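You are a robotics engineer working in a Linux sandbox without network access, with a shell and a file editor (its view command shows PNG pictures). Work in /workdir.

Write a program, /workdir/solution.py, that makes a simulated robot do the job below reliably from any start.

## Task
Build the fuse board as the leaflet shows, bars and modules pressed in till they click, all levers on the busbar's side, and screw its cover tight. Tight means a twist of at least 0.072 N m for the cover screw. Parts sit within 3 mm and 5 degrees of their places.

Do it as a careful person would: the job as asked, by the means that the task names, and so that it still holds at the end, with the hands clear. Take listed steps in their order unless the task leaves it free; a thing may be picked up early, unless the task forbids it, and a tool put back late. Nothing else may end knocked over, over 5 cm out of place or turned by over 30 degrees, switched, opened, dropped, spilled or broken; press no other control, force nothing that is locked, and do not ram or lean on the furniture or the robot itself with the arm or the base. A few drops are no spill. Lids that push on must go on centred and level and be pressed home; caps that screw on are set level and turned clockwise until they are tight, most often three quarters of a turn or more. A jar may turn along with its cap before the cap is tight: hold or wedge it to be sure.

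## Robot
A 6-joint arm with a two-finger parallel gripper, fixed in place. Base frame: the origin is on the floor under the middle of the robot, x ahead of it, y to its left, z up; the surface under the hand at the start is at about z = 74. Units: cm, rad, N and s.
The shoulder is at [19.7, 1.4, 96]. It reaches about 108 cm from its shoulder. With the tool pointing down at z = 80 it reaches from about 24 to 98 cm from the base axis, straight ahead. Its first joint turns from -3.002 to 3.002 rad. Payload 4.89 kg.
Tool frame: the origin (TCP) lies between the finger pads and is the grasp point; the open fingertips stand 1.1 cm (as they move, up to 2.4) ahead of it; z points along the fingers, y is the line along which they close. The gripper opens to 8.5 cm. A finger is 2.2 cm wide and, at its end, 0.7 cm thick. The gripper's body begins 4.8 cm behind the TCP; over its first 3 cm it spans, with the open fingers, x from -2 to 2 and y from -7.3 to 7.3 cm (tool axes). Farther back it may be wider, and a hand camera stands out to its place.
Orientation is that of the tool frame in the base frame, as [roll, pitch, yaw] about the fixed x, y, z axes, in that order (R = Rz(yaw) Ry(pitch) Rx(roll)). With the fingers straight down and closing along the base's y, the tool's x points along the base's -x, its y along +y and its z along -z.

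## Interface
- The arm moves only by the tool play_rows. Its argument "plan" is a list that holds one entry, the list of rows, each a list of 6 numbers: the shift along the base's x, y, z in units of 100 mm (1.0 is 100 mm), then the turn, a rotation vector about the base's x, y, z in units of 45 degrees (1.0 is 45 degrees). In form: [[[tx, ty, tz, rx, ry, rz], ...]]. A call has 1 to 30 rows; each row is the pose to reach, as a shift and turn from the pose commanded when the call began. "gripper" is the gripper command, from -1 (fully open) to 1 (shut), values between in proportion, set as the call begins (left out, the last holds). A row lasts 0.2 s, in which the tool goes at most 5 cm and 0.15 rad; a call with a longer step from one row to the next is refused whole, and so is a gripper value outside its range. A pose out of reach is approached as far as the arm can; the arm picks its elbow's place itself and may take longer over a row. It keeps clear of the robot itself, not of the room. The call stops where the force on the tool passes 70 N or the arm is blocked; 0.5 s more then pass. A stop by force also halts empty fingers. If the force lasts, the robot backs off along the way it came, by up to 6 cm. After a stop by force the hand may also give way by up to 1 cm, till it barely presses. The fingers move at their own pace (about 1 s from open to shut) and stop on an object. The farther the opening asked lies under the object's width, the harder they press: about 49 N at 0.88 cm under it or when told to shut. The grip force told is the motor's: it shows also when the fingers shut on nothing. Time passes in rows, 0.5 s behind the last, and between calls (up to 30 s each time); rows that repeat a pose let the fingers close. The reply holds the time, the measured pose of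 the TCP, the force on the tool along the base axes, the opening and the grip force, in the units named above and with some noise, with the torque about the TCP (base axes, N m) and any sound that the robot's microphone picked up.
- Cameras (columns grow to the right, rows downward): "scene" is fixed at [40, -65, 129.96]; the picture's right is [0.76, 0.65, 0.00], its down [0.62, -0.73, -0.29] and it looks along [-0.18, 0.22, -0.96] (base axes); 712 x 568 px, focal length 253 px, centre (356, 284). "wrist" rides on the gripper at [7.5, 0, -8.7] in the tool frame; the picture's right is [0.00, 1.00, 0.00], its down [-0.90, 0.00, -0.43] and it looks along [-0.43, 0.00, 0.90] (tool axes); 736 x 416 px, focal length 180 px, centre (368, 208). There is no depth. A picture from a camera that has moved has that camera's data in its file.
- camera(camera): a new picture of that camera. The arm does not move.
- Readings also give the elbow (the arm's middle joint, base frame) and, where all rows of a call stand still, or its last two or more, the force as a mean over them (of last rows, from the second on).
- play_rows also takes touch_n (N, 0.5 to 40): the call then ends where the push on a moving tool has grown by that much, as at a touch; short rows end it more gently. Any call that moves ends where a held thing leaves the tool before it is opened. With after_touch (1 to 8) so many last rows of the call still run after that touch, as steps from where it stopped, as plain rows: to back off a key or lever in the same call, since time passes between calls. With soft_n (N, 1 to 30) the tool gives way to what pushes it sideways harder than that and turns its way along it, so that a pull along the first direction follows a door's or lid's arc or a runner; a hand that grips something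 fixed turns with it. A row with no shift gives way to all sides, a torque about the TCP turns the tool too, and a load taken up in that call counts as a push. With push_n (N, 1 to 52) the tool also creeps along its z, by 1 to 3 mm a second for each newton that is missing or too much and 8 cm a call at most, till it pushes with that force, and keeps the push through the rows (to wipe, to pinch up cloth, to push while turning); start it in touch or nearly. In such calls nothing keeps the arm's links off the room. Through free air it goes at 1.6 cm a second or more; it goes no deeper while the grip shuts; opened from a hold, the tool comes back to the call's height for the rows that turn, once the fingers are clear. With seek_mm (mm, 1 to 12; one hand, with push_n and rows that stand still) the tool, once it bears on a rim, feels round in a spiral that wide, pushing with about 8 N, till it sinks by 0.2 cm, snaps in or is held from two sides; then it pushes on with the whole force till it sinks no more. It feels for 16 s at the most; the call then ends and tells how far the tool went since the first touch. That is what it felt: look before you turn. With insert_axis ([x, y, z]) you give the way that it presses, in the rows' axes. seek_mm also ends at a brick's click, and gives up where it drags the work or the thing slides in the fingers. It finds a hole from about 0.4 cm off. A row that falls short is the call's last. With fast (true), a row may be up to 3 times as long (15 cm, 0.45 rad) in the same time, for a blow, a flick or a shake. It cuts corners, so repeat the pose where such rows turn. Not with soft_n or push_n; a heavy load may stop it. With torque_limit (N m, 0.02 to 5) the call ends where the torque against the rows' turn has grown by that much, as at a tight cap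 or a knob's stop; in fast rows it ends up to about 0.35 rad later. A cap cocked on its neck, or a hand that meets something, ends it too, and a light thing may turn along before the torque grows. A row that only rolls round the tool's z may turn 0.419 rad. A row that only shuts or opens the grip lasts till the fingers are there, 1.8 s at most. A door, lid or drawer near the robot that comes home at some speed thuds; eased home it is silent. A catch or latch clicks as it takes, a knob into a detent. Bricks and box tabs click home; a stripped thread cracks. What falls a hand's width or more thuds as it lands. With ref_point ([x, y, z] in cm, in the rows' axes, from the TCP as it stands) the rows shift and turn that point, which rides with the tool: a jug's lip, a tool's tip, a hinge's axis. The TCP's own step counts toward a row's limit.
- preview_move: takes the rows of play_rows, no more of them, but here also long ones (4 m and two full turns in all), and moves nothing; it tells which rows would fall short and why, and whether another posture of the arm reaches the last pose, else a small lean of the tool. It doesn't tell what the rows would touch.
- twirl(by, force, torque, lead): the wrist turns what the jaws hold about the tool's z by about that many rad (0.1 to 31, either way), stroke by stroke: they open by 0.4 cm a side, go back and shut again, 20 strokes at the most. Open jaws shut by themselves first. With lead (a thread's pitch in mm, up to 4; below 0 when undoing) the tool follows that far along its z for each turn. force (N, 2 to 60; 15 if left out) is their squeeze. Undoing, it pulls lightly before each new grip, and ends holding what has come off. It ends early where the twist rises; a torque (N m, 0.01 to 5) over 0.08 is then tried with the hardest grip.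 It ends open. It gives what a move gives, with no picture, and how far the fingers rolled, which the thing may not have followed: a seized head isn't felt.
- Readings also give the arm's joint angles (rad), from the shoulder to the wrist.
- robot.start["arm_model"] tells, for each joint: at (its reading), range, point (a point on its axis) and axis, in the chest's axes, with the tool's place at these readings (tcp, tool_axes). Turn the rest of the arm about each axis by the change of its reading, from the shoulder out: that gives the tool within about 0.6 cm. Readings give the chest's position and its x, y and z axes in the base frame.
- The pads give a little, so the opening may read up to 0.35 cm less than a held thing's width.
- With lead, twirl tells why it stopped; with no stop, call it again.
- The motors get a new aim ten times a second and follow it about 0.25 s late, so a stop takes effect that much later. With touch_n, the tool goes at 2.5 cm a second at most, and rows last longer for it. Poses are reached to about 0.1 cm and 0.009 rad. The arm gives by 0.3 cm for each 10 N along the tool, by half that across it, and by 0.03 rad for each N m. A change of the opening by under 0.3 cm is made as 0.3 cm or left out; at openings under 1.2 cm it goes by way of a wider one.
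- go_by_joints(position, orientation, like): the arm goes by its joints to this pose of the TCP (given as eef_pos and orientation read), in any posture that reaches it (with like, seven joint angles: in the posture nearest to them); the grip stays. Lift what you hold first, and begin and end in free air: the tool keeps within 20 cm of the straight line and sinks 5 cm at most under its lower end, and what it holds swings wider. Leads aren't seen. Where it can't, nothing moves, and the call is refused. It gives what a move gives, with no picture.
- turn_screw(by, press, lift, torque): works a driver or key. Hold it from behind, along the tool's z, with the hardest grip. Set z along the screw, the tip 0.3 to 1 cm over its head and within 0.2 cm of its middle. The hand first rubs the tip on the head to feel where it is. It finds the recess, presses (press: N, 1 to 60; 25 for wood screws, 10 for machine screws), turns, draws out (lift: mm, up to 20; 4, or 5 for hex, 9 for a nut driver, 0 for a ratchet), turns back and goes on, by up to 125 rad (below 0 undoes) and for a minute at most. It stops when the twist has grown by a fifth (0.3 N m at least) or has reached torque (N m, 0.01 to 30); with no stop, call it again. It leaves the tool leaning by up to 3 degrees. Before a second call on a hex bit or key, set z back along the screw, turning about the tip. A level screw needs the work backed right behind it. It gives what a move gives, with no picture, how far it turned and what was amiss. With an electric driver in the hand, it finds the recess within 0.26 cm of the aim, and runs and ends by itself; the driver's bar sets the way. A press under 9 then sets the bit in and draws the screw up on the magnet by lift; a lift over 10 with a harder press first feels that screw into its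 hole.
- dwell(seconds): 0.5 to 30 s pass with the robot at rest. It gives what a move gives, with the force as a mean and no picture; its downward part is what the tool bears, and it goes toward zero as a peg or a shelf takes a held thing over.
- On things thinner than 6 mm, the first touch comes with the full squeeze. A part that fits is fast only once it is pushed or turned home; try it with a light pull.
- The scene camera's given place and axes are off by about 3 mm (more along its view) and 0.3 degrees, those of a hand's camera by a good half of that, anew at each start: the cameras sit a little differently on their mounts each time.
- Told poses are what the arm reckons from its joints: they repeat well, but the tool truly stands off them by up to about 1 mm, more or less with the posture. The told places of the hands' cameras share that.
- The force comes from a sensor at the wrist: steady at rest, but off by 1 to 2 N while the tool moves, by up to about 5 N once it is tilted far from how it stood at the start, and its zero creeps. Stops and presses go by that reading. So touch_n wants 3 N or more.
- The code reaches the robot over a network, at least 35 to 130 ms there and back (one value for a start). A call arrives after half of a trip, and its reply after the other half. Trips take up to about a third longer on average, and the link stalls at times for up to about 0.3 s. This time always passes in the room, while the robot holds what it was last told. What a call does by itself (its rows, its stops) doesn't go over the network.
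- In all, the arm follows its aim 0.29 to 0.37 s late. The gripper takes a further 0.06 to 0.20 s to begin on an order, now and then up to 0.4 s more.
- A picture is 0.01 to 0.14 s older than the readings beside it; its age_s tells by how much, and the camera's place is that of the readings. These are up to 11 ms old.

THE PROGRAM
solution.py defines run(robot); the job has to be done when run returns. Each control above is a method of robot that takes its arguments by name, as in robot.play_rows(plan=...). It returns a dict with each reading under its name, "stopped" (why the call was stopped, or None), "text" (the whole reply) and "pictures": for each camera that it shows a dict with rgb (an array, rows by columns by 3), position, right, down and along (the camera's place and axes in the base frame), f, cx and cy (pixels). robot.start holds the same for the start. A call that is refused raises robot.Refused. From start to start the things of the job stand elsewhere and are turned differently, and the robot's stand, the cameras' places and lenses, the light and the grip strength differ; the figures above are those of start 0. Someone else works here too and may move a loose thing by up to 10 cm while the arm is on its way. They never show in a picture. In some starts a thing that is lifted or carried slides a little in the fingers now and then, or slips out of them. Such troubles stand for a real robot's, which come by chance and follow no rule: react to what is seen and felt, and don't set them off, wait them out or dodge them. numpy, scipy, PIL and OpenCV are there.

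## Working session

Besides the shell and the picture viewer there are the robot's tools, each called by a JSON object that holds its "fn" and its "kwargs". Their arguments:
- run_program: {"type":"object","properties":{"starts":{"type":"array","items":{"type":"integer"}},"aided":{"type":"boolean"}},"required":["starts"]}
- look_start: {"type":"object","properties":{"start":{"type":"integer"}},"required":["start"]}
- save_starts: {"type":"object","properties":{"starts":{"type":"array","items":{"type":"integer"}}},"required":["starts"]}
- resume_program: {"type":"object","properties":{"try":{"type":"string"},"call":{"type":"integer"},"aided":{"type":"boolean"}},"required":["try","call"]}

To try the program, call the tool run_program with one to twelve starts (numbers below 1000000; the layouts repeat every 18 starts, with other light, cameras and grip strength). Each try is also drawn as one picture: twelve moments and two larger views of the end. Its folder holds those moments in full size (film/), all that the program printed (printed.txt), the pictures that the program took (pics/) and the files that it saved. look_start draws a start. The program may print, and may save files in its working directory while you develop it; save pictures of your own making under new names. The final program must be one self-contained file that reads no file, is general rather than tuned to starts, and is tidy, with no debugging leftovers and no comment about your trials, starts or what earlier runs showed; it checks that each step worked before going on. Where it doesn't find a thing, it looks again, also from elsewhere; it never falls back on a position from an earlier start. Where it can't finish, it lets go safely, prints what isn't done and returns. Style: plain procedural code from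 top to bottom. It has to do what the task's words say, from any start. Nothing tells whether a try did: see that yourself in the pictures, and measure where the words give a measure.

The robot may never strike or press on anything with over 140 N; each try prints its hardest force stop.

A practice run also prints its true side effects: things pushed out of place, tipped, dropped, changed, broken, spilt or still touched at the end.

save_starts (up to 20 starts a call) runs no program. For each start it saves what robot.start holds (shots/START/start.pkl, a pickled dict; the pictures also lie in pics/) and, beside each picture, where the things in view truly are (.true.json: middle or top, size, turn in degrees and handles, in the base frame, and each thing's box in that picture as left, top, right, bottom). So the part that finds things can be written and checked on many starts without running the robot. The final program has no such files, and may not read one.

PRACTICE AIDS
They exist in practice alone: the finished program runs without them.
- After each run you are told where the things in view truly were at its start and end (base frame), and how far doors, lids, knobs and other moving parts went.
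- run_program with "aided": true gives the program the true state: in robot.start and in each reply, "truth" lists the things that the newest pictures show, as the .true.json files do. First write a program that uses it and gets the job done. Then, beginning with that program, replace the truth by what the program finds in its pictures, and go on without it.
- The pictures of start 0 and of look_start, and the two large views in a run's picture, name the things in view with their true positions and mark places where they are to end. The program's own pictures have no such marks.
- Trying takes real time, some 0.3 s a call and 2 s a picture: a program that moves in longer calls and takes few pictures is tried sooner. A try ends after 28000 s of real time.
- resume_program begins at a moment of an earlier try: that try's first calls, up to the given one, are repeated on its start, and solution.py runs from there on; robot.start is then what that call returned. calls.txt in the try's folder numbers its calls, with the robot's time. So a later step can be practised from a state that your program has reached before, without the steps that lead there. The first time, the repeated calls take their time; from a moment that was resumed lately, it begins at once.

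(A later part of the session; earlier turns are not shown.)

```bash
cd /workdir && cat src/f_plan.py src/g_moves.py
```

```text
# ---------------------------------------------------------------- choosing grasps and places

TRANSFER_COST = 3.0
DRIVER_LEAN = 31


def add_grasp(kind, T, width, cost, final, lean, grope=False):
    """Lists a tool pose in the thing's frame as a grasp, with the rests in which it keeps the hand off the bench."""
    opening = min(width + 1.6, FULL_OPENING)
    if gap(moved(T, hand(opening)), kind.bulk) < 0.05:
        return
    rests = [-(rest @ T)[2, 2] > np.cos(np.radians(lean + 0.5))
             and all(lowest(moved(rest @ T, hand(w)[:2])) > 0 and lowest(moved(rest @ T, hand(w)[2:])) > 0.25 for w in (width, opening))
             and lowest(moved(rest @ T, hand(width)[2:7])) > 0.8 for rest in kind.rests]
    if any(rests):
        kind.grasps.append(Record(pose=T, width=width, cost=cost, final=final, rests=rests, grope=grope))


def add_grasps(kind, axis, width, centre, angles=range(0, 360, 15), floor=None, cost=0.0, final=False, lean=66):
    """Grasps that close along one of the thing's axes on the centre, coming from the angles given about that axis.
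    The fingertips stop short of the bench in each rest, and of the floor, a height on the thing."""
    for angle in angles:
        back = spin(axis, angle)[:3, 1 if axis == 2 else 2]
        limits = [(rest[2, :3], 0.15 - rest[2, 3]) for rest in kind.rests if rest[2, :3] @ back > 0.3] + [(UP, floor)] * bool(floor)
        for y in (AXES[axis], -AXES[axis]):
            x, tip = np.cross(back, y), centre - 0.9 * back
            for up, level in limits:
                tip = tip + up * max(0, level + PAD * abs(x @ up) - tip @ up)
            T = pose(np.column_stack([x, y, -back]), tip + back * fingertip(width))
            add_grasp(kind, T, width, cost + final * abs(angle) / 15, final, lean)


def list_grasps():
    """All the ways in which each kind of thing may be held. The final ones are those that can fit it."""
    for kind in (MAIN_SWITCH, LEAKAGE_SWITCH, ORANGE_BREAKER, BLUE_BREAKER, GREEN_BREAKER, BLANK):
        width = 2 * kind.bulk[0, 3]
        for aside in (0,) if width > 2 else (-0.5, 0.5) if kind is BLANK else (-0.5,):
            add_grasps(kind, 1, 4.44, (aside, 0, 5.9), [0], 5.0, final=True)
        add_grasps(kind, 1, 4.44, (0, 0, 4.0 if kind is BLANK else 5.6), floor=None if kind is BLANK else 4.85)
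        add_grasps(kind, 0, width, (0, 0, 4.5))
        for end in (-3.5, 3.5) * (kind is not BLANK):
            add_grasps(kind, 2, 4.68, (0, end + np.sign(end) * 0.3, 2.34), cost=1.0)
    add_grasps(BLANK, 2, 6.47, (0, 0, 3.715), cost=1.0)
    for kind in (EARTH_BAR, NEUTRAL_BAR):
        add_grasps(kind, 1, 0.9, (0, 0, 2.45), [0], 1.55, final=True)
        add_grasps(kind, 0, 8.0, (0, 0, 0.9), cost=0.5)
        add_grasps(kind, 1, 1.2, (0, 0, 0.9))
        for along in (-2.5, 0, 2.5):
            add_grasps(kind, 2, 2.4, (along, 0, 1.2), cost=0.2 * abs(along))
    add_grasps(BUSBAR, 1, 1.2, (0, 0, 1.6), [0], 0.75, final=True, lean=90)
    for along in (-5.4, 0, 5.4):
        add_grasps(BUSBAR, 1, 1.2, (along, 0, 0.9), cost=0.2 * abs(along))
        add_grasps(BUSBAR, 2, 2.6, (along, 0, 1.3), cost=0.2 * abs(along))
    add_grasps(ENTRY, 1, 1.38, (0, 0, 2.5), [0], 1.6, final=True)
    add_grasps(ENTRY, 1, 1.38, (0, 0, 1.9))
    add_grasps(ENTRY, 0, 4.6, (0, 0, 1.7))
    add_grasps(COVER, 1, 6.62, (0, 0, 2.0), range(-45, 46, 15), 1.3, final=True)
    add_grasps(DRIVER, 1, 3.26, (0, 0, 15.0), range(-135, -44, 15))
    add_grasps(DRIVER, 1, 3.26, (0, 0, 16.7), [-DRIVER_LEAN], final=True)
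    lying = SCREW.rests[0]
    for lean, turn in [(61, 180), (64, 180)] + [(lean, turn) for lean in (0, 30, -30, 45) for turn in (0, 180)]:
        corner = shift(lying[0, 3] + 0.05 * (lean > 50), 0, 0.04) @ spin(2, turn) @ spin(1, -lean) @ spin(0, 180)
        T = inverse(lying) @ corner @ shift(PAD * np.sign(lean), 0, -fingertip(0.8))
        add_grasp(SCREW, T, 0.8, abs(lean - 64) / 4 * (lean > 50), lean > 50, 66, grope=True)


def spots_for(thing, shun):
    """The roomiest free places on the bench, away from a point to shun if there is one, and a cost for each."""
    low, size = arm.base[:2] - (20, 100), (120, 200)
    x, y = np.meshgrid(np.arange(size[0]) + low[0], np.arange(size[1]) + low[1])
    room = distance_transform_edt(footprints(corners_of(obstacles(thing)), low, size, 1.0) == 0)
    inside, radius = distance_transform_edt(footprints([world.outline], low, size, 1.0)), np.hypot(x - arm.base[0], y - arm.base[1])
    cost = 0.15 * np.maximum(12 - room, 0) + 0.15 * np.maximum(12 - inside, 0) + 0.03 * abs(radius - 66)
    cost[(room < 2.5) | (inside < 5) | (radius > 90)] = np.inf
    if shun is not None:
        cost[np.hypot(x - shun[0], y - shun[1]) < 18] = np.inf
    spots = []
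    while len(spots) < 24 and np.isfinite(cost.min()):
        best = np.unravel_index(cost.argmin(), cost.shape)
        spots.append((shift(x[best], y[best], world.bench), cost[best]))
        cost[np.hypot(x - x[best], y - y[best]) < 5.5] = np.inf
    return spots


def rest_of(thing):
    return int(np.argmax([rest[2, :3] @ thing.pose[2, :3] for rest in thing.kind.rests]))


def room_for_hand(T, width, others):
    """The clearance of the hand and arm at T, and the opening that the fingers have room for."""
    links = np.vstack([arm_outline(T), arm_outline(above(T, hand(width), world.bench + world.headroom))])
    room = min(gap(moved(T, hand(width)), others), gap(links, others) - 1, lowest(links) - world.bench - 1)
    for opening in np.minimum(width + np.array([1.6, 0.9, 0.6 if width < 1 else 0.9]), FULL_OPENING):
        opened = gap(moved(T, hand(opening)), others)
        if opened > 0.5:
            break
    return min(room, opened), opening


def room_for_thing(kind, T, others):
    boxes = moved(T, kind.bulk)
    return min(gap(boxes, others), *[cv2.pointPolygonTest(world.outline, tuple(p), True) - 1 for p in boxes[:, :2]])


def plan(thing, goals=(), fitting=False, shun=None, without=None):
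    """The first transfer of the cheapest way to bring a thing to one of the goals, setting it down and taking it anew as needed.
    Without goals, any free place away from the point to shun will do. Gives None if there is no way."""
    kind, others = thing.kind, obstacles(thing, without)
    usable, final = np.array([g.rests for g in kind.grasps]).T, np.array([g.final for g in kind.grasps])
    rows = [(thing.pose, usable[rest_of(thing)], 0.0)] + [(T, final if fitting else usable[0], 0.0) for T in goals]
    rows += [(spot @ spin(2, yaw) @ rest, usable[k], price) for spot, price in spots_for(thing, shun)
             for k, rest in enumerate(kind.rests) for yaw in range(0, 360, 15) if goals or k == rest_of(thing)]
    places, allowed, prices = map(np.array, zip(*rows))
    tools = places[:, None] @ np.array([g.pose for g in kind.grasps])
    lifted = tools.copy()
    lifted[..., 2, 3] += np.maximum(world.bench + world.headroom + 1 - places[:, 2:3, 3], 4)
    cost = strain(tools) + prices[:, None] / 2 + [g.cost for g in kind.grasps] + world.whim * world.dice.random(allowed.shape)
    cost[~(allowed & reachable(tools) & reachable(lifted))] = np.inf
    ends, openings = np.arange(1, 1 + len(goals) if goals else len(places)), {}
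    while True:
        to_go = np.full(len(places), np.inf)
        to_go[ends] = 0
        for _ in range(4):
            holding = (cost + to_go[:, None]).min(0)
            to_go = np.minimum(to_go, (cost + holding).min(1) + TRANSFER_COST)
        if np.isinf(to_go[0]):
            return None
        path, place = [], 0
        while to_go[place] > 0:
            grasp = (cost[place] + holding).argmin()
            path += [(place, grasp), (place := (cost[:, grasp] + to_go).argmin(), grasp)]
        unchecked = [pair for pair in path if pair not in openings]
        if not unchecked:
            return Record(grasp=kind.grasps[path[0][1]], opening=openings[path[0]], place=places[path[1][0]],
                                   release=openings[path[1]], last=len(path) == 2)
        for place, grasp in unchecked:
            room, openings[place, grasp] = room_for_hand(tools[place, grasp], kind.grasps[grasp].width, others)
            if fitting and place in ends:
                cost[place, grasp] += np.inf if room < 0.1 else 0
            else:
                cost[place, grasp] += np.inf if room < 0.3 else 1.2 * max(0, 1.5 - room)
            if place > len(goals) and room_for_thing(kind, places[place], others) < 1.5:
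                cost[place] = np.inf


# ---------------------------------------------------------------- picking up and setting down

def hold(thing, grip):
    """Notes what the hand holds, if anything, and its pose in the tool frame."""
    arm.held, arm.grip, arm.load = thing, grip, moved(grip, thing.kind.bulk) if thing else NO_BOXES


def height_over(T):
    return arm.at[2, 3] - T[2, 3]


def pick(thing, grasp, opening):
    """Takes a thing off the bench, after a last look at it."""
    set_opening(FULL_OPENING)
    travel(hover(thing.pose @ grasp.pose))
    expected = thing.pose
    if not refit(thing, look()) or distance(expected, thing.pose) > 0.6:
        raise Trouble(f"the {thing.kind.name} is no longer where it was seen")
    T = thing.pose @ grasp.pose
    set_opening(opening)
    settle(raised(T, height_over(T)))
    if not feel(raised(T, 1.8)):
        settle(raised(T, 1.8))
        if not feel(raised(T, 0.4 * grasp.grope), 4, 0.2) and grasp.grope and feel(raised(T, -0.4), 3, 0.05):
            glide(raised(arm.aim, 0.06))
    if abs(height_over(T)) > 0.35:
        raise Trouble(f"the fingers did not get down beside the {thing.kind.name}")
    x, _, z = np.zeros(3) if grasp.grope else apply(inverse(arm.at), T[:3, 3])
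    set_opening(0, 3)
    if not -0.45 < arm.opening - grasp.width < 0.25:
        set_opening(opening, 2)
        raise Trouble(f"the fingers missed the {thing.kind.name}")
    hold(thing, shift(x, 0, z) @ inverse(grasp.pose))
    if thing.kind is DRIVER and world.home is None:
        world.home = thing.pose
    arm.width, arm.back = arm.opening, Record(place=thing.pose, release=opening)
    glide(raised(arm.aim, 2), 0.5)
    check_hold()


def still_held():
    return arm.held is not None and arm.opening > 0.8 * arm.width - 0.2


def check_hold():
    if not still_held():
        raise Trouble(f"the {arm.held.kind.name} slipped out of the fingers")


def check_grip(view):
    """Corrects the pose of the held thing in the fingers. A slide is taken for true only if it suits the view much better."""
    check_hold()
    kind, twists = arm.held.kind, np.kron(np.eye(2), arm.at[:3, :3].T)
    if kind in (SCREW, DRIVER):
        return
    T, share = fit(kind, arm.at @ arm.grip, [view], freedom=twists[:2])
    slid, better = fit(kind, align(kind, T, [view], NO_BOXES, 1.0, twists[::2]), [view], freedom=twists[[0, 1, 2, 4]])
    if max(share, better - 0.1) > 0.4:
        hold(arm.held, inverse(arm.at) @ (slid if better > share + 0.2 else T))


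def let_go(opening):
    """Takes the load off the fingers, opens them and lifts the hand clear."""
    play([arm.aim] * 2)
    set_opening(opening, 3)
    arm.held.pose = arm.at @ arm.grip
    hold(None, None)
    glide(raised(arm.aim, 2), 0.5)
    glide(hover(arm.aim))


def put(place, opening, anyway=False):
    """Sets the held thing down on the bench."""
    thing = arm.held
    travel(hover(place @ inverse(arm.grip)))
    check_grip(look())
    T = place @ inverse(arm.grip)
    settle(raised(T, height_over(T)))
    touched = feel(raised(T, 0.8)) or feel(raised(T, -0.6), 3, 0.08)
    check_hold()
    if not anyway and not (touched and height_over(T) < 0.8):
        raise Trouble(f"the {thing.kind.name} did not come down on the bench")
    glide(raised(arm.aim, 0.05))
    let_go(opening)
    thing.pose = shift(*(thing.pose - place)[:2, 3]) @ place


def set_back():
    """Puts the held thing down where it was taken from."""
    glide(hover(arm.aim), 1.0)
    if arm.held.kind is DRIVER and driver_lean() < DRIVER_LEAN - 5:
        locate(world.case)
        swivel(DRIVER_LEAN)
    put(arm.back.place, arm.back.release, anyway=True)


def recover():
    """Gets the hand empty and clear after a trouble, and looks for what has slipped out of it."""
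    for _ in range(3):
        try:
            if still_held():
                set_back()
        except Trouble as trouble:
            print(f"Trouble: {trouble}.")
    if still_held():
        feel(raised(arm.at, -30))
        let_go(arm.opening + 1.6)
    lost = arm.held
    if lost:
        lost.pose = shift(*(apply(arm.at @ arm.grip, lost.kind.middle) - middle_of(lost))[:2]) @ lost.pose
        hold(None, None)
    glide(hover(arm.aim), 1.0)
    if lost and not (seek_nearby(lost) or seek_everywhere(lost)):
        forget(lost)


def make_room(thing, goals, fitting):
    """Moves a loose part out of a thing's way: one that alone blocks it, else the nearest."""
    place = middle_of(thing)
    parts = [t for t in world.things if t is not thing and t.kind.grasps and t.kind is not DRIVER]
    parts = sorted(parts, key=lambda t: np.linalg.norm(middle_of(t) - place))[:6]
    for part in sorted(parts, key=lambda t: not plan(thing, goals, fitting, without=t)):
        locate(part)
        transfer = plan(part, shun=place)
        if transfer:
            pick(part, transfer.grasp, transfer.opening)
            put(transfer.place, transfer.release)
            locate(part)
            return
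    raise Trouble(f"there is no way to take the {thing.kind.name}")


def fetch(thing, goals, fitting):
    """Takes a thing up with a grasp that brings it to one of the goals, turning it over on the way as needed."""
    for _ in range(7):
        locate(thing)
        check_around(middle_of(thing))
        transfer = plan(thing, goals, fitting)
        if not transfer:
            make_room(thing, goals, fitting)
            continue
        pick(thing, transfer.grasp, transfer.opening)
        if transfer.last:
            return transfer
        put(transfer.place, transfer.release)
    raise Trouble(f"the {thing.kind.name} could not be turned the right way")
```

```bash
cd /workdir && cat src/h_fit.py src/i_screw.py src/z_run.py
```

```text
# ---------------------------------------------------------------- fitting the parts

def step_of(kind, place, turns, rim, clicks=True, beside=0.0):
    """A part's place in the case, the turns about it that are as good, and how much higher the part rests when it misses its seat.
    Down to the height beside, it keeps a little off its neighbour."""
    return Record(kind=kind, site=shift(*place), turns=turns, rim=rim, clicks=clicks, beside=beside)


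EITHER_WAY = (0, 180)
COVER_TOP, SCREW_X = 7.7, 11.7
STEPS = [step_of(BUSBAR, (-1.8, -6.6, 3.25), EITHER_WAY, 0.45),
         step_of(NEUTRAL_BAR, (5.6, 6.6, 3.25), EITHER_WAY, 0.45),
         step_of(EARTH_BAR, (-5.6, 6.6, 3.25), EITHER_WAY, 0.45),
         *[step_of(ENTRY, (x, 9.865, 4.0), EITHER_WAY, 2.8, clicks=False) for x in (6, -6)],
         *[step_of(kind, (x, 0, 2.5), [0], 0.54, beside=1.2) for kind, x in (
             (MAIN_SWITCH, 8.12), (LEAKAGE_SWITCH, 4.53), (ORANGE_BREAKER, 1.85), (ORANGE_BREAKER, 0.05), (BLUE_BREAKER, -1.75),
             (BLUE_BREAKER, -3.55), (GREEN_BREAKER, -5.35), (GREEN_BREAKER, -7.15))],
         step_of(BLANK, (-9.0, 0, 2.5), EITHER_WAY, 0.54, beside=2.6),
         step_of(COVER, (0, 0, 6.6), [0], 0.6, clicks=False),
         *[step_of(SCREW, (x, 0, COVER_TOP + 1.0), range(0, 360, 15), 0.6, clicks=False) for x in (SCREW_X, -SCREW_X)]]
TAPS = sorted(((0.13 * (i + j % 2 / 2), 0.11 * j) for i in range(-4, 4) for j in range(-3, 4)), key=lambda o: np.hypot(*o))[:31]


def along_case(T, x, y=0.0):
    return shift(*world.case.pose[:3, :2] @ (x, y)) @ T


def tap(T, newtons):
    """Takes the held thing over the tool pose T and lowers it till it touches. Gives the height reached."""
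    settle(raised(T, arm.aim[2, 3] - T[2, 3]))
    feel(raised(T, -0.6), newtons, 0.1)
    check_hold()
    return height_over(T)


def is_fast(lift):
    """Lifts the held thing. Returns whether something holds it back."""
    fast = feel(raised(arm.aim, lift), 5, 0.1)
    if fast:
        glide(raised(arm.aim, -0.1))
    return fast


def press(most):
    """Pushes down step by step, till it clicks or the force is reached, then eases off. Returns whether it clicked."""
    play([arm.aim] * 3)
    arm.heard, start, force = "", arm.at, arm.force[2]
    while arm.force[2] - force < most and height_over(start) > -0.8 and "snap" not in arm.heard:
        if not play([raised(arm.aim, -0.2)] * 3):
            break
    glide(raised(arm.aim, max(0, height_over(arm.aim) - 0.05)), 0.3)
    return "snap" in arm.heard


def click_in(step, T):
    """Feels for the rim beside the seat, then for a spot where the part sinks under the rim, and presses it there."""
    newtons, start = 9 if step.beside else 4, arm.aim
    for x in (0, -0.1, 0.1, -0.2, 0.2):
        rim = tap(along_case(T, x, 0.5), newtons)
        if rim < step.rim + 0.7:
            break
        glide(raised(arm.aim, start[2, 3] - arm.aim[2, 3]), 0.5)
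    else:
        return False
    for dx, y in dict.fromkeys((dx * (not step.beside), y) for dx, y in TAPS):
        glide(raised(arm.aim, max(rim, step.rim) + 0.35 - height_over(T)), 0.5)
        height = tap(along_case(T, x + dx, y), newtons)
        if height < rim - 0.18 and (press(52) or is_fast(0.4)):
            return True
        rim = max(rim, height) if height < step.rim + 0.3 else rim
    return False


def slide_in(step, T):
    """Feels for a spot where the part sinks into its place, and makes sure that it is all the way down."""
    for x, y in TAPS:
        if tap(along_case(T, x, y), 4) < step.rim and step.kind is not SCREW:
            press(15)
        if height_over(T) < (-0.15 if step.kind is SCREW else 0.35):
            return True
        glide(raised(arm.aim, max(0.3, step.rim - height_over(T))), 0.5)
    return False


def seat(step, T):
    """Lowers the held part towards the tool pose T and brings it home."""
    start = along_case(T, -0.25 * bool(step.beside))
    settle(raised(start, height_over(T)))
    if feel(raised(start, max(step.beside, step.rim + 1.0))):
        glide(raised(arm.aim, 0.4))
    if not (click_in if step.clicks else slide_in)(step, T):
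        raise Trouble(f"the {step.kind.name} did not go into its place")


def head_height(step):
    """Feels with the shut fingers how far the screw at this step's hole stands up from the cover."""
    heights = []
    set_opening(0)
    for y in (5.5, 0):
        place = apply(world.case.pose, (step.site[0, 3], y, COVER_TOP))
        T = tool_down(place + fingertip(0) * UP, heading(arm.base - place))
        travel(raised(T, 2))
        settle(raised(T, 2))
        feel(raised(T, -0.5), 3, 0.08)
        heights.append(height_over(T))
        glide(raised(T, 2), 0.5)
    glide(hover(arm.aim))
    return heights[1] - heights[0]


def screw_stands(step):
    return 0.15 < head_height(step) < 0.8


def install(step):
    """Brings a part to its place in the case and presses it home."""
    case, thing = world.case, thing_of(step.kind)
    if world.whim:
        locate(case)
    transfer = fetch(thing, [case.pose @ step.site @ spin(2, turn) for turn in step.turns], True)
    site = inverse(case.pose) @ transfer.place
    travel(hover(transfer.place @ inverse(arm.grip)))
    view = look()
    check_grip(view)
    if not refit(case, view):
        raise Trouble("the case is no longer where it was seen")
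    seat(step, case.pose @ site @ inverse(arm.grip))
    let_go(transfer.release)
    forget(thing)
    if step.kind is not SCREW:
        blocks = [(colour, bounds + step.site[:3, 3]) for colour, bounds in step.kind.blocks]
        case.kind = kind_of("case", case.kind.blocks + blocks, [UPRIGHT], CASE.grain)
    elif not screw_stands(step):
        raise Trouble("the screw does not stand in its hole")


# ---------------------------------------------------------------- driving the screws

TIGHT = 0.072


def driver_pivot():
    """The point between the pads that the held screwdriver's axis passes through, in the tool frame."""
    return np.array([0, 0, fingertip(arm.width) - 0.9])


def hold_driver(tip, length):
    """Notes that the held screwdriver points at a place in the tool frame, and how far its tip is from the pivot."""
    back = unit(driver_pivot() - tip)
    x = unit(np.cross(arm.grip[:3, 1], back))
    hold(arm.held, pose(np.column_stack([x, np.cross(back, x), back]), driver_pivot() - length * back))


def driver_length():
    return np.linalg.norm(arm.grip[:3, 3] - driver_pivot())


def driver_lean():
    return np.degrees(np.arctan2(-arm.grip[0, 2], -arm.grip[2, 2]))


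def see_tip(view):
    """Corrects the screwdriver's grip from the end of its shaft, a thin dark line before the pale cover."""
    left, top = np.int32(project(view, apply(arm.at, arm.grip[:3, 3]))) - (20, 22)
    light = cv2.resize(view.rgb[top:top + 38, left:left + 41].mean(2), None, fx=4, fy=4, interpolation=cv2.INTER_CUBIC)
    dark = 1 - light / cv2.morphologyEx(light, cv2.MORPH_CLOSE, np.ones((1, 33)))
    middle = 48 + gaussian_filter1d(dark[-32:].sum(0), 4)[48:-48].argmax()
    dark *= (abs(np.arange(dark.shape[1]) - middle) < 14) & (dark > 0.08)
    labels = cv2.connectedComponents(np.uint8(dark > 0))[1]
    shaft = dark * (labels == np.bincount(labels.ravel(), dark.ravel()).argmax())
    rows = np.flatnonzero(shaft.any(1))
    if len(rows) < 16 or rows[0] == 0:
        raise Trouble("the screwdriver's tip was not seen")
    end = np.argmax(shaft.max(1) > 0.5 * shaft[rows[0]:rows[0] + 14].max())
    column = np.average(np.arange(shaft.shape[1]), weights=shaft[end:end + 14].sum(0))
    eye = inverse(arm.at) @ eye_of(view)
    way, off = unit(rays(view, left + (column - 1.5) / 4, top + (end - 1.5) / 4) @ arm.at[:3, :3]), eye[:3, 3] - driver_pivot()
    far = np.sqrt((way @ off) ** 2 - off @ off + driver_length() ** 2) - way @ off
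    hold_driver(eye[:3, 3] + far * way, driver_length())


def over_cover(x, y, height):
    """The tool pose that holds the screwdriver upright so high over a spot of the cover, with the camera on the robot's side."""
    tip = apply(world.case.pose, (x, y, COVER_TOP + height))
    turn = tool_down(tip, heading(arm.base - tip))[:3, :3]
    turn = Rotation.align_vectors(UP, turn @ arm.grip[:3, 2])[0].as_matrix() @ turn
    return pose(turn, tip - turn @ arm.grip[:3, 3])


def stand_on_cover():
    """Sets the screwdriver upright on the plain half of the cover, and so finds where its tip is."""
    check_hold()
    settle(over_cover(0, 6.8, 3))
    view = look()
    see_tip(view)
    if not refit(world.case, view):
        raise Trouble("the case is no longer where it was seen")
    T = over_cover(0, 6.8, 0)
    settle(raised(T, 2.5))
    if not feel(raised(T, -2), 4, 0.15):
        raise Trouble("the screwdriver did not meet the cover")
    hold_driver(arm.grip[:3, 3], driver_length() + height_over(T))


def swivel(lean):
    """Lets the screwdriver turn between the loosened fingers, its tip on the cover, till it leans so many degrees off the tool's axis."""
    if distance(arm.aim, over_cover(0, 6.8, 3)) > 14:
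        travel(over_cover(0, 6.8, 3))
    for _ in range(4):
        stand_on_cover()
        turn, pivot = driver_lean() - lean, pose(place=driver_pivot())
        if abs(turn) < 1.2:
            break
        set_opening(arm.opening - 0.28, 3)
        glide(raised(arm.aim, -0.55), 0.3)
        start, upright = arm.aim, arm.at @ arm.grip
        play([start @ pivot @ spin(1, a) @ inverse(pivot) for a in np.linspace(0, turn, 3 + int(abs(turn) / 2))])
        set_opening(0, 3)
        hold_driver(apply(inverse(arm.at), upright[:3, 3]), driver_length())
        glide(raised(arm.aim, 2), 0.5)
    glide(raised(arm.aim, 2), 0.5)


def drive(x):
    """Turns one screw till it is tight, with its head down on the cover. Where the tip finds no hold, takes aim anew."""
    for miss in TAPS[:5]:
        swivel(0)
        T, beside = along_case(over_cover(x, 0, 0), *miss), over_cover(x, 5, 2.5)
        glide(beside)
        glide(raised(T, 2.5), 1.0)
        height = 0.45
        for _ in range(12):
            settle(raised(T, height + 0.95))
            note(arm.robot.turn_screw(by=60, press=10, lift=4, torque=3 * TIGHT))
            arm.aim, height, length = arm.at, height_over(T), driver_length()
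            stuck, idle = "twist" in str(arm.reply["stopped"]), arm.reply["turned"] < 0.5
            check_hold()
            glide(raised(arm.aim, 0.95), 0.5)
            if stuck or idle or height < -0.35:
                break
        glide(raised(T, 2.5), 1.0)
        glide(beside, 1.0)
        stand_on_cover()
        height -= driver_length() - length
        glide(raised(arm.aim, 2.5), 0.5)
        if height < -0.3:
            raise Trouble("the screwdriver found no screw in the hole")
        if stuck and height < 0.35:
            return
    raise Trouble("a screw did not get tight")


def tighten(loose):
    """Takes the screwdriver up, turns it in line with the tool, and drives home the screws that the list names."""
    locate(world.case)
    for step in loose:
        if world.whim and not screw_stands(step):
            install(step)
    if loose:
        fetch(thing_of(DRIVER), [world.case.pose @ shift(0, 6.8, COVER_TOP + 3) @ spin(2, turn) for turn in range(0, 360, 15)], True)
        while loose:
            drive(loose[0].site[0, 3])
            del loose[0]
        set_back()
        locate(world.case)
    loose += [step for step in STEPS[-2:] if not 0.15 < head_height(step) < 0.48]
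    if loose:
        raise Trouble("a screw's head is not down on the cover")


def put_back():
    """Brings the screwdriver to where it lay at first."""
    driver = thing_of(DRIVER)
    locate(driver)
    for _ in range(3):
        if np.linalg.norm(middle_of(driver) - apply(world.home, DRIVER.middle)) < 2.5 and degrees_between(driver.pose, world.home) < 15:
            return
        transfer = fetch(driver, [world.home], False)
        put(transfer.place, transfer.release)
        locate(driver)
    raise Trouble("the screwdriver does not stay in its place")


def begin(robot):
    arm.robot, arm.heard = robot, ""
    hold(None, None)
    list_grasps()
    arm.base = np.array(robot.start["chest position"]) + 6 * np.array(robot.start["chest axes"][0])
    note(robot.start)
    arm.aim = arm.at
    world.bench, world.headroom, world.things, world.home = 74.0, 20.0, [], None
    world.whim, world.dice = 0.0, np.random.default_rng(0)
    world.mount = {"wrist": np.eye(4), "scene": np.eye(4)}
    world.tints = {"wrist": [], "scene": []}
    world.views = [view_of(camera, picture) for camera, picture in robot.start["pictures"].items()]
    swing = np.degrees(-1.5 - joints_for(arm.at)[0])
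    if swing > 0:
        play([swung(arm.aim, arm.base, a) for a in np.linspace(0, swing, int(swing / 3) + 2)[1:]])


def persist(job, *details):
    """Does a job, trying again in a slightly different way after each trouble. Returns whether it got done."""
    for attempt in range(8):
        world.whim = 0.3 * attempt
        try:
            if attempt:
                recover()
            if attempt < 7:
                job(*details)
                return True
        except Trouble as trouble:
            print(f"Trouble: {trouble}.")
    return False


def run(robot):
    begin(robot)
    jobs = [("finding the parts", survey)] + [(f"fitting the {step.kind.name}", install, step) for step in STEPS]
    jobs += [("tightening the screws", tighten, STEPS[-2:]), ("putting the screwdriver back", put_back)]
    while jobs and persist(*jobs[0][1:]):
        del jobs[0]
    if jobs:
        print("Not done: " + ", ".join(dict.fromkeys(name for name, *_ in jobs)) + ".")
    else:
        print("The fuse board is built, its cover is screwed tight, and the screwdriver is back in its place.")
```

```bash
cd /workdir && cat exp/trace.py exp/drops.py drops.py t35.py; cat lg; cat sumlog.py slips.py mkres.py exp/s6.py; ls; ls tries 2>/dev/null | tail -30
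```

```text
import pickle, time, traceback, sys
LOG = Record(share=0, shares=[], n=0, truth=None, calls=0, file=open('log.txt','w'), t0=time.time(), depth=0)
def log(*a): print(f"{LOG.calls:4d} {'  '*LOG.depth}", *a, file=LOG.file, flush=True)
def fmt(T): return f"{T[:3,3].round(2)} yaw {heading(T[:3,0]):.1f} up {T[2,:3].round(2)}"
def state(name):
    pickle.dump(dict(things=[(t.kind.name,t.pose,getattr(t,'score',1)) for t in world.things],outline=getattr(world,'outline',None),mount=world.mount['wrist'],tints=world.tints,bench=world.bench,
        base=arm.base,more=dict(home=world.home),calls=LOG.calls,blocks=world.case.kind.blocks if hasattr(world,'case') else None),open(name,'wb'))
def look(camera="wrist"):
    r = arm.robot.camera(camera=camera); p = r["pictures"][camera]; LOG.n += 1; LOG.calls += 1; LOG.truth = r.get('truth')
    d = {k: v for k, v in p.items() if k != 'rgb'}
    d.update(png=cv2.imencode('.png', p['rgb'])[1], cam=camera, at=arm.at, opening=arm.opening, load=arm.load, mount=world.mount['wrist'], truth=r.get('truth'),
             tints=world.tints, things=[(t.kind.name, t.pose) for t in world.things], held=arm.held and (arm.held.kind.name, arm.grip))
    pickle.dump(d, open(f'view_{LOG.n:03d}.pkl', 'wb'))
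    world.view = view_of(camera, p)
    return world.view
def err(kind,T):
    if not LOG.truth: return ''
    c=apply(T,kind.middle if kind.name!='case' else CASE.middle); m=[q for q in LOG.truth if kind.name in q['name'] and (kind.name!='cover' or 'screw' not in q['name'])]
    if not m: return ''
    q=min(m,key=lambda q:np.linalg.norm(c-q['centre'])); return f"err {(c-q['centre']).round(2)} tyaw {q.get('yaw')} tilt {q.get('tilt')}"
_note=note
def note(reply):
    LOG.calls+=1; _note(reply)
    extra=[l for l in reply['text'].split('\n') if l.startswith('heard')]
    if getattr(LOG,'verbose',0) or extra or (reply.get('stopped') and 'as was asked' not in reply['stopped']) or 'out of reach' in reply['text']: log('   .',arm.at[:3,3].round(2),'F',arm.force,'w',arm.opening,reply.get('stopped'),extra)
def traced(name,show):
    f=globals()[name]
    def g(*a,**k):
        LOG.depth+=1
        try: r=f(*a,**k)
        except Trouble as e: LOG.depth-=1; log(name,'TROUBLE',e); raise
        LOG.depth-=1; s=show(r,*a,**k)
        if s: log(name,s)
        return r
    globals()[name]=g
_find=find
def find(kind,*a):
    r=_find(kind,*a); log('find',kind.name,[(round(float(s),2),T[:2,3].round(1).tolist()) for s,T in r]); return r
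_fit=fit
def fit(*a,**k):
    r=_fit(*a,**k); LOG.share=round(float(r[1]),2); LOG.shares=getattr(LOG,'shares',[])[-30:]+[LOG.share]; return r
traced('confirm',lambda r,t,T,*a: f"{t.kind.name} {r} view {LOG.n} {fmt(t.pose)} {err(t.kind,t.pose)}")
_refit=refit
def refit(t,v,*a):
    T=t.pose; r=_refit(t,v,*a); log('refit',t.kind.name,r,LOG.share,'view',LOG.n,'moved',(t.pose-T)[:2,3].round(2),round(degrees_between(t.pose,T),1),err(t.kind,t.pose)); return r
_check_grip=check_grip
def check_grip(v):
    g=arm.grip; _check_grip(v); log('grip',LOG.shares[-2:],'view',LOG.n,'changed',(apply(arm.grip,arm.held.kind.middle)-apply(g,arm.held.kind.middle)).round(2),round(degrees_between(arm.grip,g),1),err(arm.held.kind,arm.at@arm.grip))
_check_around=check_around
def check_around(p):
    LOG.shares=[]; r=_check_around(p); log('neighbours',LOG.shares[:14],r); return r
def tfmt(r): return r and f"last {r.last} w {r.grasp.width} back {(-r.grasp.pose[:3,2]).round(2)} open {r.opening:.1f}/{r.release:.1f} to {fmt(r.place)} q {joints_for(r.place@r.grasp.pose).round(1)}"
traced('plan',lambda r,t,*a,**k: f"{t.kind.name} {tfmt(r)}")
traced('pick',lambda r,t,g,o: f"{t.kind.name} w {arm.opening} grip {arm.reply['grip_force']}")
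traced('put',lambda r,*a,**k: "done")
_feel=feel
def feel(T,*a):
    r=_feel(T,*a)
    if r and sys._getframe(1).f_code.co_name!='tap': log('  touch',round(height_over(T),2),'over aim; z',round(arm.at[2,3]-world.bench,2),'F',arm.force)
    return r
traced('seat',lambda r,s,T: f"{s.kind.name} h {height_over(T):.2f} off {(world.case.pose[:3,:2].T@(arm.at-T)[:3,3]).round(2)}")
traced('press',lambda r,*a: f"{r} z {arm.at[2,3]-world.bench:.2f}")
traced('tap',lambda r,T,*a: f"{r:.2f} at {apply(inverse(world.case.pose),apply(arm.at@arm.grip,(0,0,0))).round(2)} F {arm.force}")
traced('recover',lambda r: "done")
def after(r,*a):
    state(f'state_{LOG.calls-1:04d}.pkl'); return f"DONE {a[0].kind.name if a and hasattr(a[0],'kind') else ''} t {arm.reply['t']:.0f} real {time.time()-LOG.t0:.0f} cpu {time.process_time():.0f}"
traced('install',after); traced('survey',after)

def gfmt(): b=arm.grip[:3,2]; return f"tip {arm.grip[:3,3].round(2)} lean {np.degrees(np.arctan2(-b[0],-b[2])):.1f} len {driver_length():.2f} w {arm.opening} view {LOG.n}"
traced('see_tip',lambda r,*a: gfmt()); traced('stand_on_cover',lambda r: gfmt()); traced('swivel',lambda r,*a: gfmt())
traced('drive',lambda r,*a: 'done'); traced('tighten',lambda r,*a: after(r)); traced('put_back',lambda r,*a: after(r)); traced('head_height',lambda r,*a: f"{r:.2f}")
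_note2=note
def note(reply):
    tq=getattr(arm,'reply',reply)['torque'][2]; _note2(reply)
    if 'turned' in reply and arm.held: log(f"screw turned {reply['turned']} twist {reply['torque'][2]-tq:.2f} tip",apply(inverse(world.case.pose)@arm.at,arm.grip[:3,3]).round(2),reply['stopped'],f"real {time.time()-LOG.t0:.0f}")
_persist=persist
def persist(job,*d):
    n=[0]
    def job2(*d):
        n[0]+=1
        if n[0]>3 or time.time()-LOG.t0>9000: raise SystemError('gave up (debug)')
        return job(*d)
    return _persist(job2,*d)


def case_views():
    out=[]
    for x,y in ((-8,-6),(8,-6),(8,6),(-8,6)):
        look_at(apply(world.case.pose,(x,y,0)),21); out.append((LOG.n,inverse(world.case.pose)@arm.aim))
    return out
def drop(step,mode,rng):
    set_opening(FULL_OPENING); locate(world.case); before=case_views(); pose0=world.case.pose
    case=world.case
    if step is None:
        thing=thing_of(DRIVER); tr=fetch(thing,[world.case.pose @ shift(0, 6.8, COVER_TOP + 3) @ spin(2, turn) for turn in range(0, 360, 15)],True); T=tr.place@inverse(arm.grip)
    else:
        thing=thing_of(step.kind); tr=fetch(thing,[case.pose @ step.site @ spin(2, turn) for turn in step.turns],True); T=tr.place@inverse(arm.grip)
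    if mode=='any': T=along_case(T,*(rng.uniform(-1,1,2)*(10,7)-(inverse(case.pose)@tr.place)[:2,3]))
    travel(hover(T))
    if mode=='low': feel(along_case(raised(T,step.rim+0.8),-0.15,0.4))
    else: glide(along_case(arm.aim,*rng.normal(0,.4,2))@spin(0,rng.normal(0,4))@spin(1,rng.normal(0,4)))
    at=arm.at@arm.grip; w=arm.opening; hold(None,None); set_opening(w+0.9,4); forget(thing); glide(hover(arm.aim),1.0); set_opening(FULL_OPENING)
    after=[]
    for _,rel in before:
        travel(case.pose@rel); look(); after.append(LOG.n)
        tru=[q for q in LOG.truth if thing.kind.name in q['name'] and (thing.kind is not COVER or 'screw' not in q['name']) and (thing.kind is not SCREW or 'driver' not in q['name'])]
    c=apply(at,thing.kind.middle); q=min(tru,key=lambda q:np.linalg.norm(q['centre'][:2]-c[:2])) if tru else None
    close=[]
    if q and np.linalg.norm(q['centre'][:2]-c[:2])<20: c=np.array(q['centre'])
    for lean,side in ((0,0),(25,0),(25,120),(25,-120)):
        if look_from(vantage(c,13+thing.kind.radius+more,l,side,side+turn) for l in (lean,lean*.6) for more in (0,3,6) for turn in (0,50,-50,100,-100)): close.append(LOG.n)
    LOG.drops=getattr(LOG,'drops',0)+1
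    pickle.dump(dict(kind=thing.kind.name,mode=mode,before=[n for n,_ in before],after=after,close=close,at=at,truth=q,case=pose0),open(f'drop_{LOG.drops}.pkl','wb')); state(f'dstate_{LOG.drops}.pkl')
    log('DROP',thing.kind.name,mode,q and apply(inverse(case.pose),q['centre']).round(1),q and q.get('tilt'))
def run(robot):
    begin(robot); persist(survey)
    rng=np.random.default_rng(int(abs(robot.start['eef_pos'][0]*1000+world.case.pose[0,3]*77)))
    i=int(np.linalg.norm(np.array([[63.1, -48.6], [58.8, -36.4], [63.9, -38.5], [68.4, -45.2], [65.3, -38.3], [49.4, -51.2], [55.9, -52.0], [57.8, -34.9], [57.7, -45.4], [63.3, -44.7], [60.8, -51.4], [63.4, -35.5], [65.4, -51.3], [73.0, -11.0], [65.4, -34.1], [58.9, -32.7], [53.5, -42.9], [46.8, -48.1]])-world.case.pose[:2,3],axis=1).argmin())%12
    plans={0:{0:'high',3:'high',5:'high'},1:{1:'high',4:'low',6:'high'},2:{2:'low',3:'any',7:'high'},3:{0:'any',2:'high',5:'any'},
           4:{1:'any',7:'low',8:'any'},5:{4:'high',9:'high',10:'any'},6:{2:'high',11:'high',13:'any'},7:{13:'high',14:'high'},
           8:{12:'high',13:'any'},9:{15:'high',16:'any'},10:{15:'low',16:'high',17:'high'},11:{14:'high'}}[i]
    log('plan',i,plans)
    skip={7:(3,4),9:range(5),10:range(5),11:range(5)}.get(i,())
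    for k,step in enumerate((STEPS+[None])[:max(plans)+1]):
        if k in plans:
            try: world.whim=0; drop(step,plans[k],rng)
            except Trouble as e: log('drop failed',e); recover()
        elif k not in skip: persist(install,step)
from dev import *
import os
def drops():
    for f in sorted(glob.glob('/workdir/runs/042_*/drop_*.pkl')):
        d=P(f); d['dir']=os.path.dirname(f); d['name']=f.split('start')[1].replace('/drop_','.')[:-4]; d['state']=f.replace('drop_','dstate_'); yield d
def load(d):
    reset(); LW(d['state']); s=P(f"/workdir/shots/{int(d['dir'].split('start')[1])%18}/start.pkl"); arm.base=np.array(s['chest position'])+6*np.array(s['chest axes'][0])
    return [[LV(f"{d['dir']}/view_{n:03d}.pkl") for n in d[k]] for k in ('before','after','close')]
from drops import *
ims=[]; sel=sys.argv[1:]
for d in drops():
    if sel and d['name'] not in sel: continue
    b,a,c=load(d); k=NAMED[d['kind']]; t0=time.time()
    for v in b: v.case=d['case']
    others=obstacles()
    world.case.pose=fit(world.case.kind,world.case.pose,a,obstacles(world.case))[0]
    for v in b: v.case=fit(world.case.kind,d['case'],b,obstacles(world.case),reaches=[1.5,1.5])[0]
    clues=[clues_in(v,others,w) for v,w in zip(a,b)]; t1=time.time()
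    r=any_pose(k,d['at'],clues,world.case.pose[:3,3]-(22,22,0),world.case.pose[:3,3]+(22,22,11),others); T=r[0][2]; q=d['truth']
    print(d['name'],k.name[:12],[(round(float(x),2),round(float(y),2)) for x,y,_ in r[:3]],q and (apply(T,k.middle)-q['centre']).round(1),'tilt',round(np.degrees(np.arccos(T[2,2]))),q and q.get('tilt'),'gap %.2f'%gap(moved(T,k.bulk),others),'t %.1f %.1f'%(t1-t0,time.time()-t1))
    cl=max(clues,key=lambda c:sample(c.view.weight,project(c.view,apply(T,[k.middle])))[0,0]); v=cl.view
    im=overlay(v,k,T,others,3,14); u=project(v,apply(T,k.points)); lo=np.maximum(np.int32(u.min(0)-14),0); hi=np.int32(u.max(0)+14)
    nw=np.uint8(255*np.dstack([cl.news,cl.news*.6,np.max(cl.edges,0)])[lo[1]:hi[1],lo[0]:hi[0]])
    ims+=[cv2.resize(im,(200,200),interpolation=cv2.INTER_AREA),cv2.resize(nw,(200,200))]
mont(ims,8)
#!/bin/bash
# lg RUN FROM TO [width]
sed 's/  */ /g' runs/$1*/log.txt | awk -v a=${2:-0} -v b=${3:-99999} '$1>=a && $1<=b' | grep -v "^ *[0-9]* find \| neighbours \|put done" | awk '/ tap /{n++; if(n>6) next} !/ tap /{n=0} {print}' | cut -c1-${4:-160}
import sys,re,glob
for d in sys.argv[1:]:
    L=open(d+'/log.txt').read().split('\n'); out=[]; taps=0; picks=0
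    for l in L:
        if re.search(r'\d\s+tap ',l): taps+=1
        if re.search(r'\d\s+pick \w.* w ',l): picks+=1
        if 'TROUBLE' in l and not re.search(r'\d\s+(install|survey|tighten|put_back) TROUBLE',l): continue
        if 'TROUBLE' in l: out.append('\n   !!'+re.sub(r'\s+',' ',l)[:90]+'\n  ')
        m=re.search(r'(\d+)\s+\w+ DONE (.*?) ?t \d+ real (\d+)',l)
        if m: out.append(f"{''.join(w[:2] for w in m.group(2).split())}@{m.group(1)}:{picks}p{taps}t"); taps=picks=0; real=m.group(3)
    print(d,' '.join(out),'real',real if out else '')
    print('  >',open(d+'/printed.txt').read().strip().split('\n')[-1][:150])
import sys,re
for d in sys.argv[1:]:
    L=[re.sub(r'\s+',' ',l).strip() for l in open(d+'/log.txt')]; plan=pick=''; n=0
    for l in L:
        if re.match(r'\d+ plan ',l): plan=l
        if re.match(r'\d+ pick \w.* w ',l): pick=l; n+=1
        if 'left the tool' in l and ' . ' in l:
            print(d[-2:],'pick#',n,pick[:60],'|',re.search(r'last \w+ w \S+ back \[.*?\]',plan).group(0),'|',re.sub(r'stopped in|: the held.*one','',l))
    print(d[-2:],'picks',n)
import sys,pickle,base64,zlib
w=pickle.load(open(sys.argv[1],'rb'))
if len(sys.argv)>2:
    v=pickle.load(open(sys.argv[2],'rb')); w['things']=[(n,p,1) for n,p in v['things']]; w['held']=v['held']; w['mount']=v['mount']
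blob=base64.b64encode(zlib.compress(pickle.dumps(w))).decode()
open('exp/res.py','w').write(f'''

import base64,zlib
def restore(robot):
    w=pickle.loads(zlib.decompress(base64.b64decode("{blob}")))
    arm.robot, arm.heard = robot, ""
    hold(None, None); list_grasps(); arm.base=w['base']; note(robot.start); arm.aim=arm.at; LOG.calls=w['calls']
    named={{k.name:k for k,_ in STOCK}}
    world.things=[Record(kind=named[t[0]],pose=t[1],score=t[2]) for t in w['things']]; world.case=world.things[0]
    world.outline=w['outline']; world.mount={{'wrist':w['mount'],'scene':np.eye(4)}}; world.tints=w['tints']; world.bench=w['bench']; world.headroom=12.0
    world.whim=0; world.dice=np.random.default_rng(0); world.views=[]; world.home=None
    for k,v in w.get('more',{{}}).items(): setattr(world,k,v)
    world.case.kind=kind_of('case',w['blocks'],[UPRIGHT],0.5)
    if w.get('held'):
        hold(thing_of(named[w['held'][0]]),w['held'][1]); arm.width=arm.opening
    return w
''')
def run(robot):
    restore(robot)
    for step in STEPS[-2:]: persist(install,step)
    persist(tighten,STEPS[-2:]); persist(put_back)
build.sh
crop.py
dev.py
drops.py
e1.py
e2.py
e3.py
e4.py
e5.py
ed.py
exp
f1.py
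f2.py
f2m.py
f3.py
f4.py
fitdev.py
lf.py
lg
log.txt
meas.py
mkres.py
pics
runs
shots
slips.py
solution.py
src
st1.py
st2.py
st3.py
start0
starts.txt
sumlog.py
t1.py
t10.py
t11.py
t12.py
t13.py
t14.py
t15.py
t16.py
t17.py
t18.py
t19.py
t2.py
t20.py
t21.py
t22.py
t23.py
t24.py
t25.py
t26.py
t27.py
t28.py
t29.py
t3.py
t30.py
t31.py
t32.py
t33.py
t34.py
t35.py
t36.py
t37.py
t38.py
t4.py
t5.py
t6.py
t7.py
t8.py
t9.py
v
view.py
```

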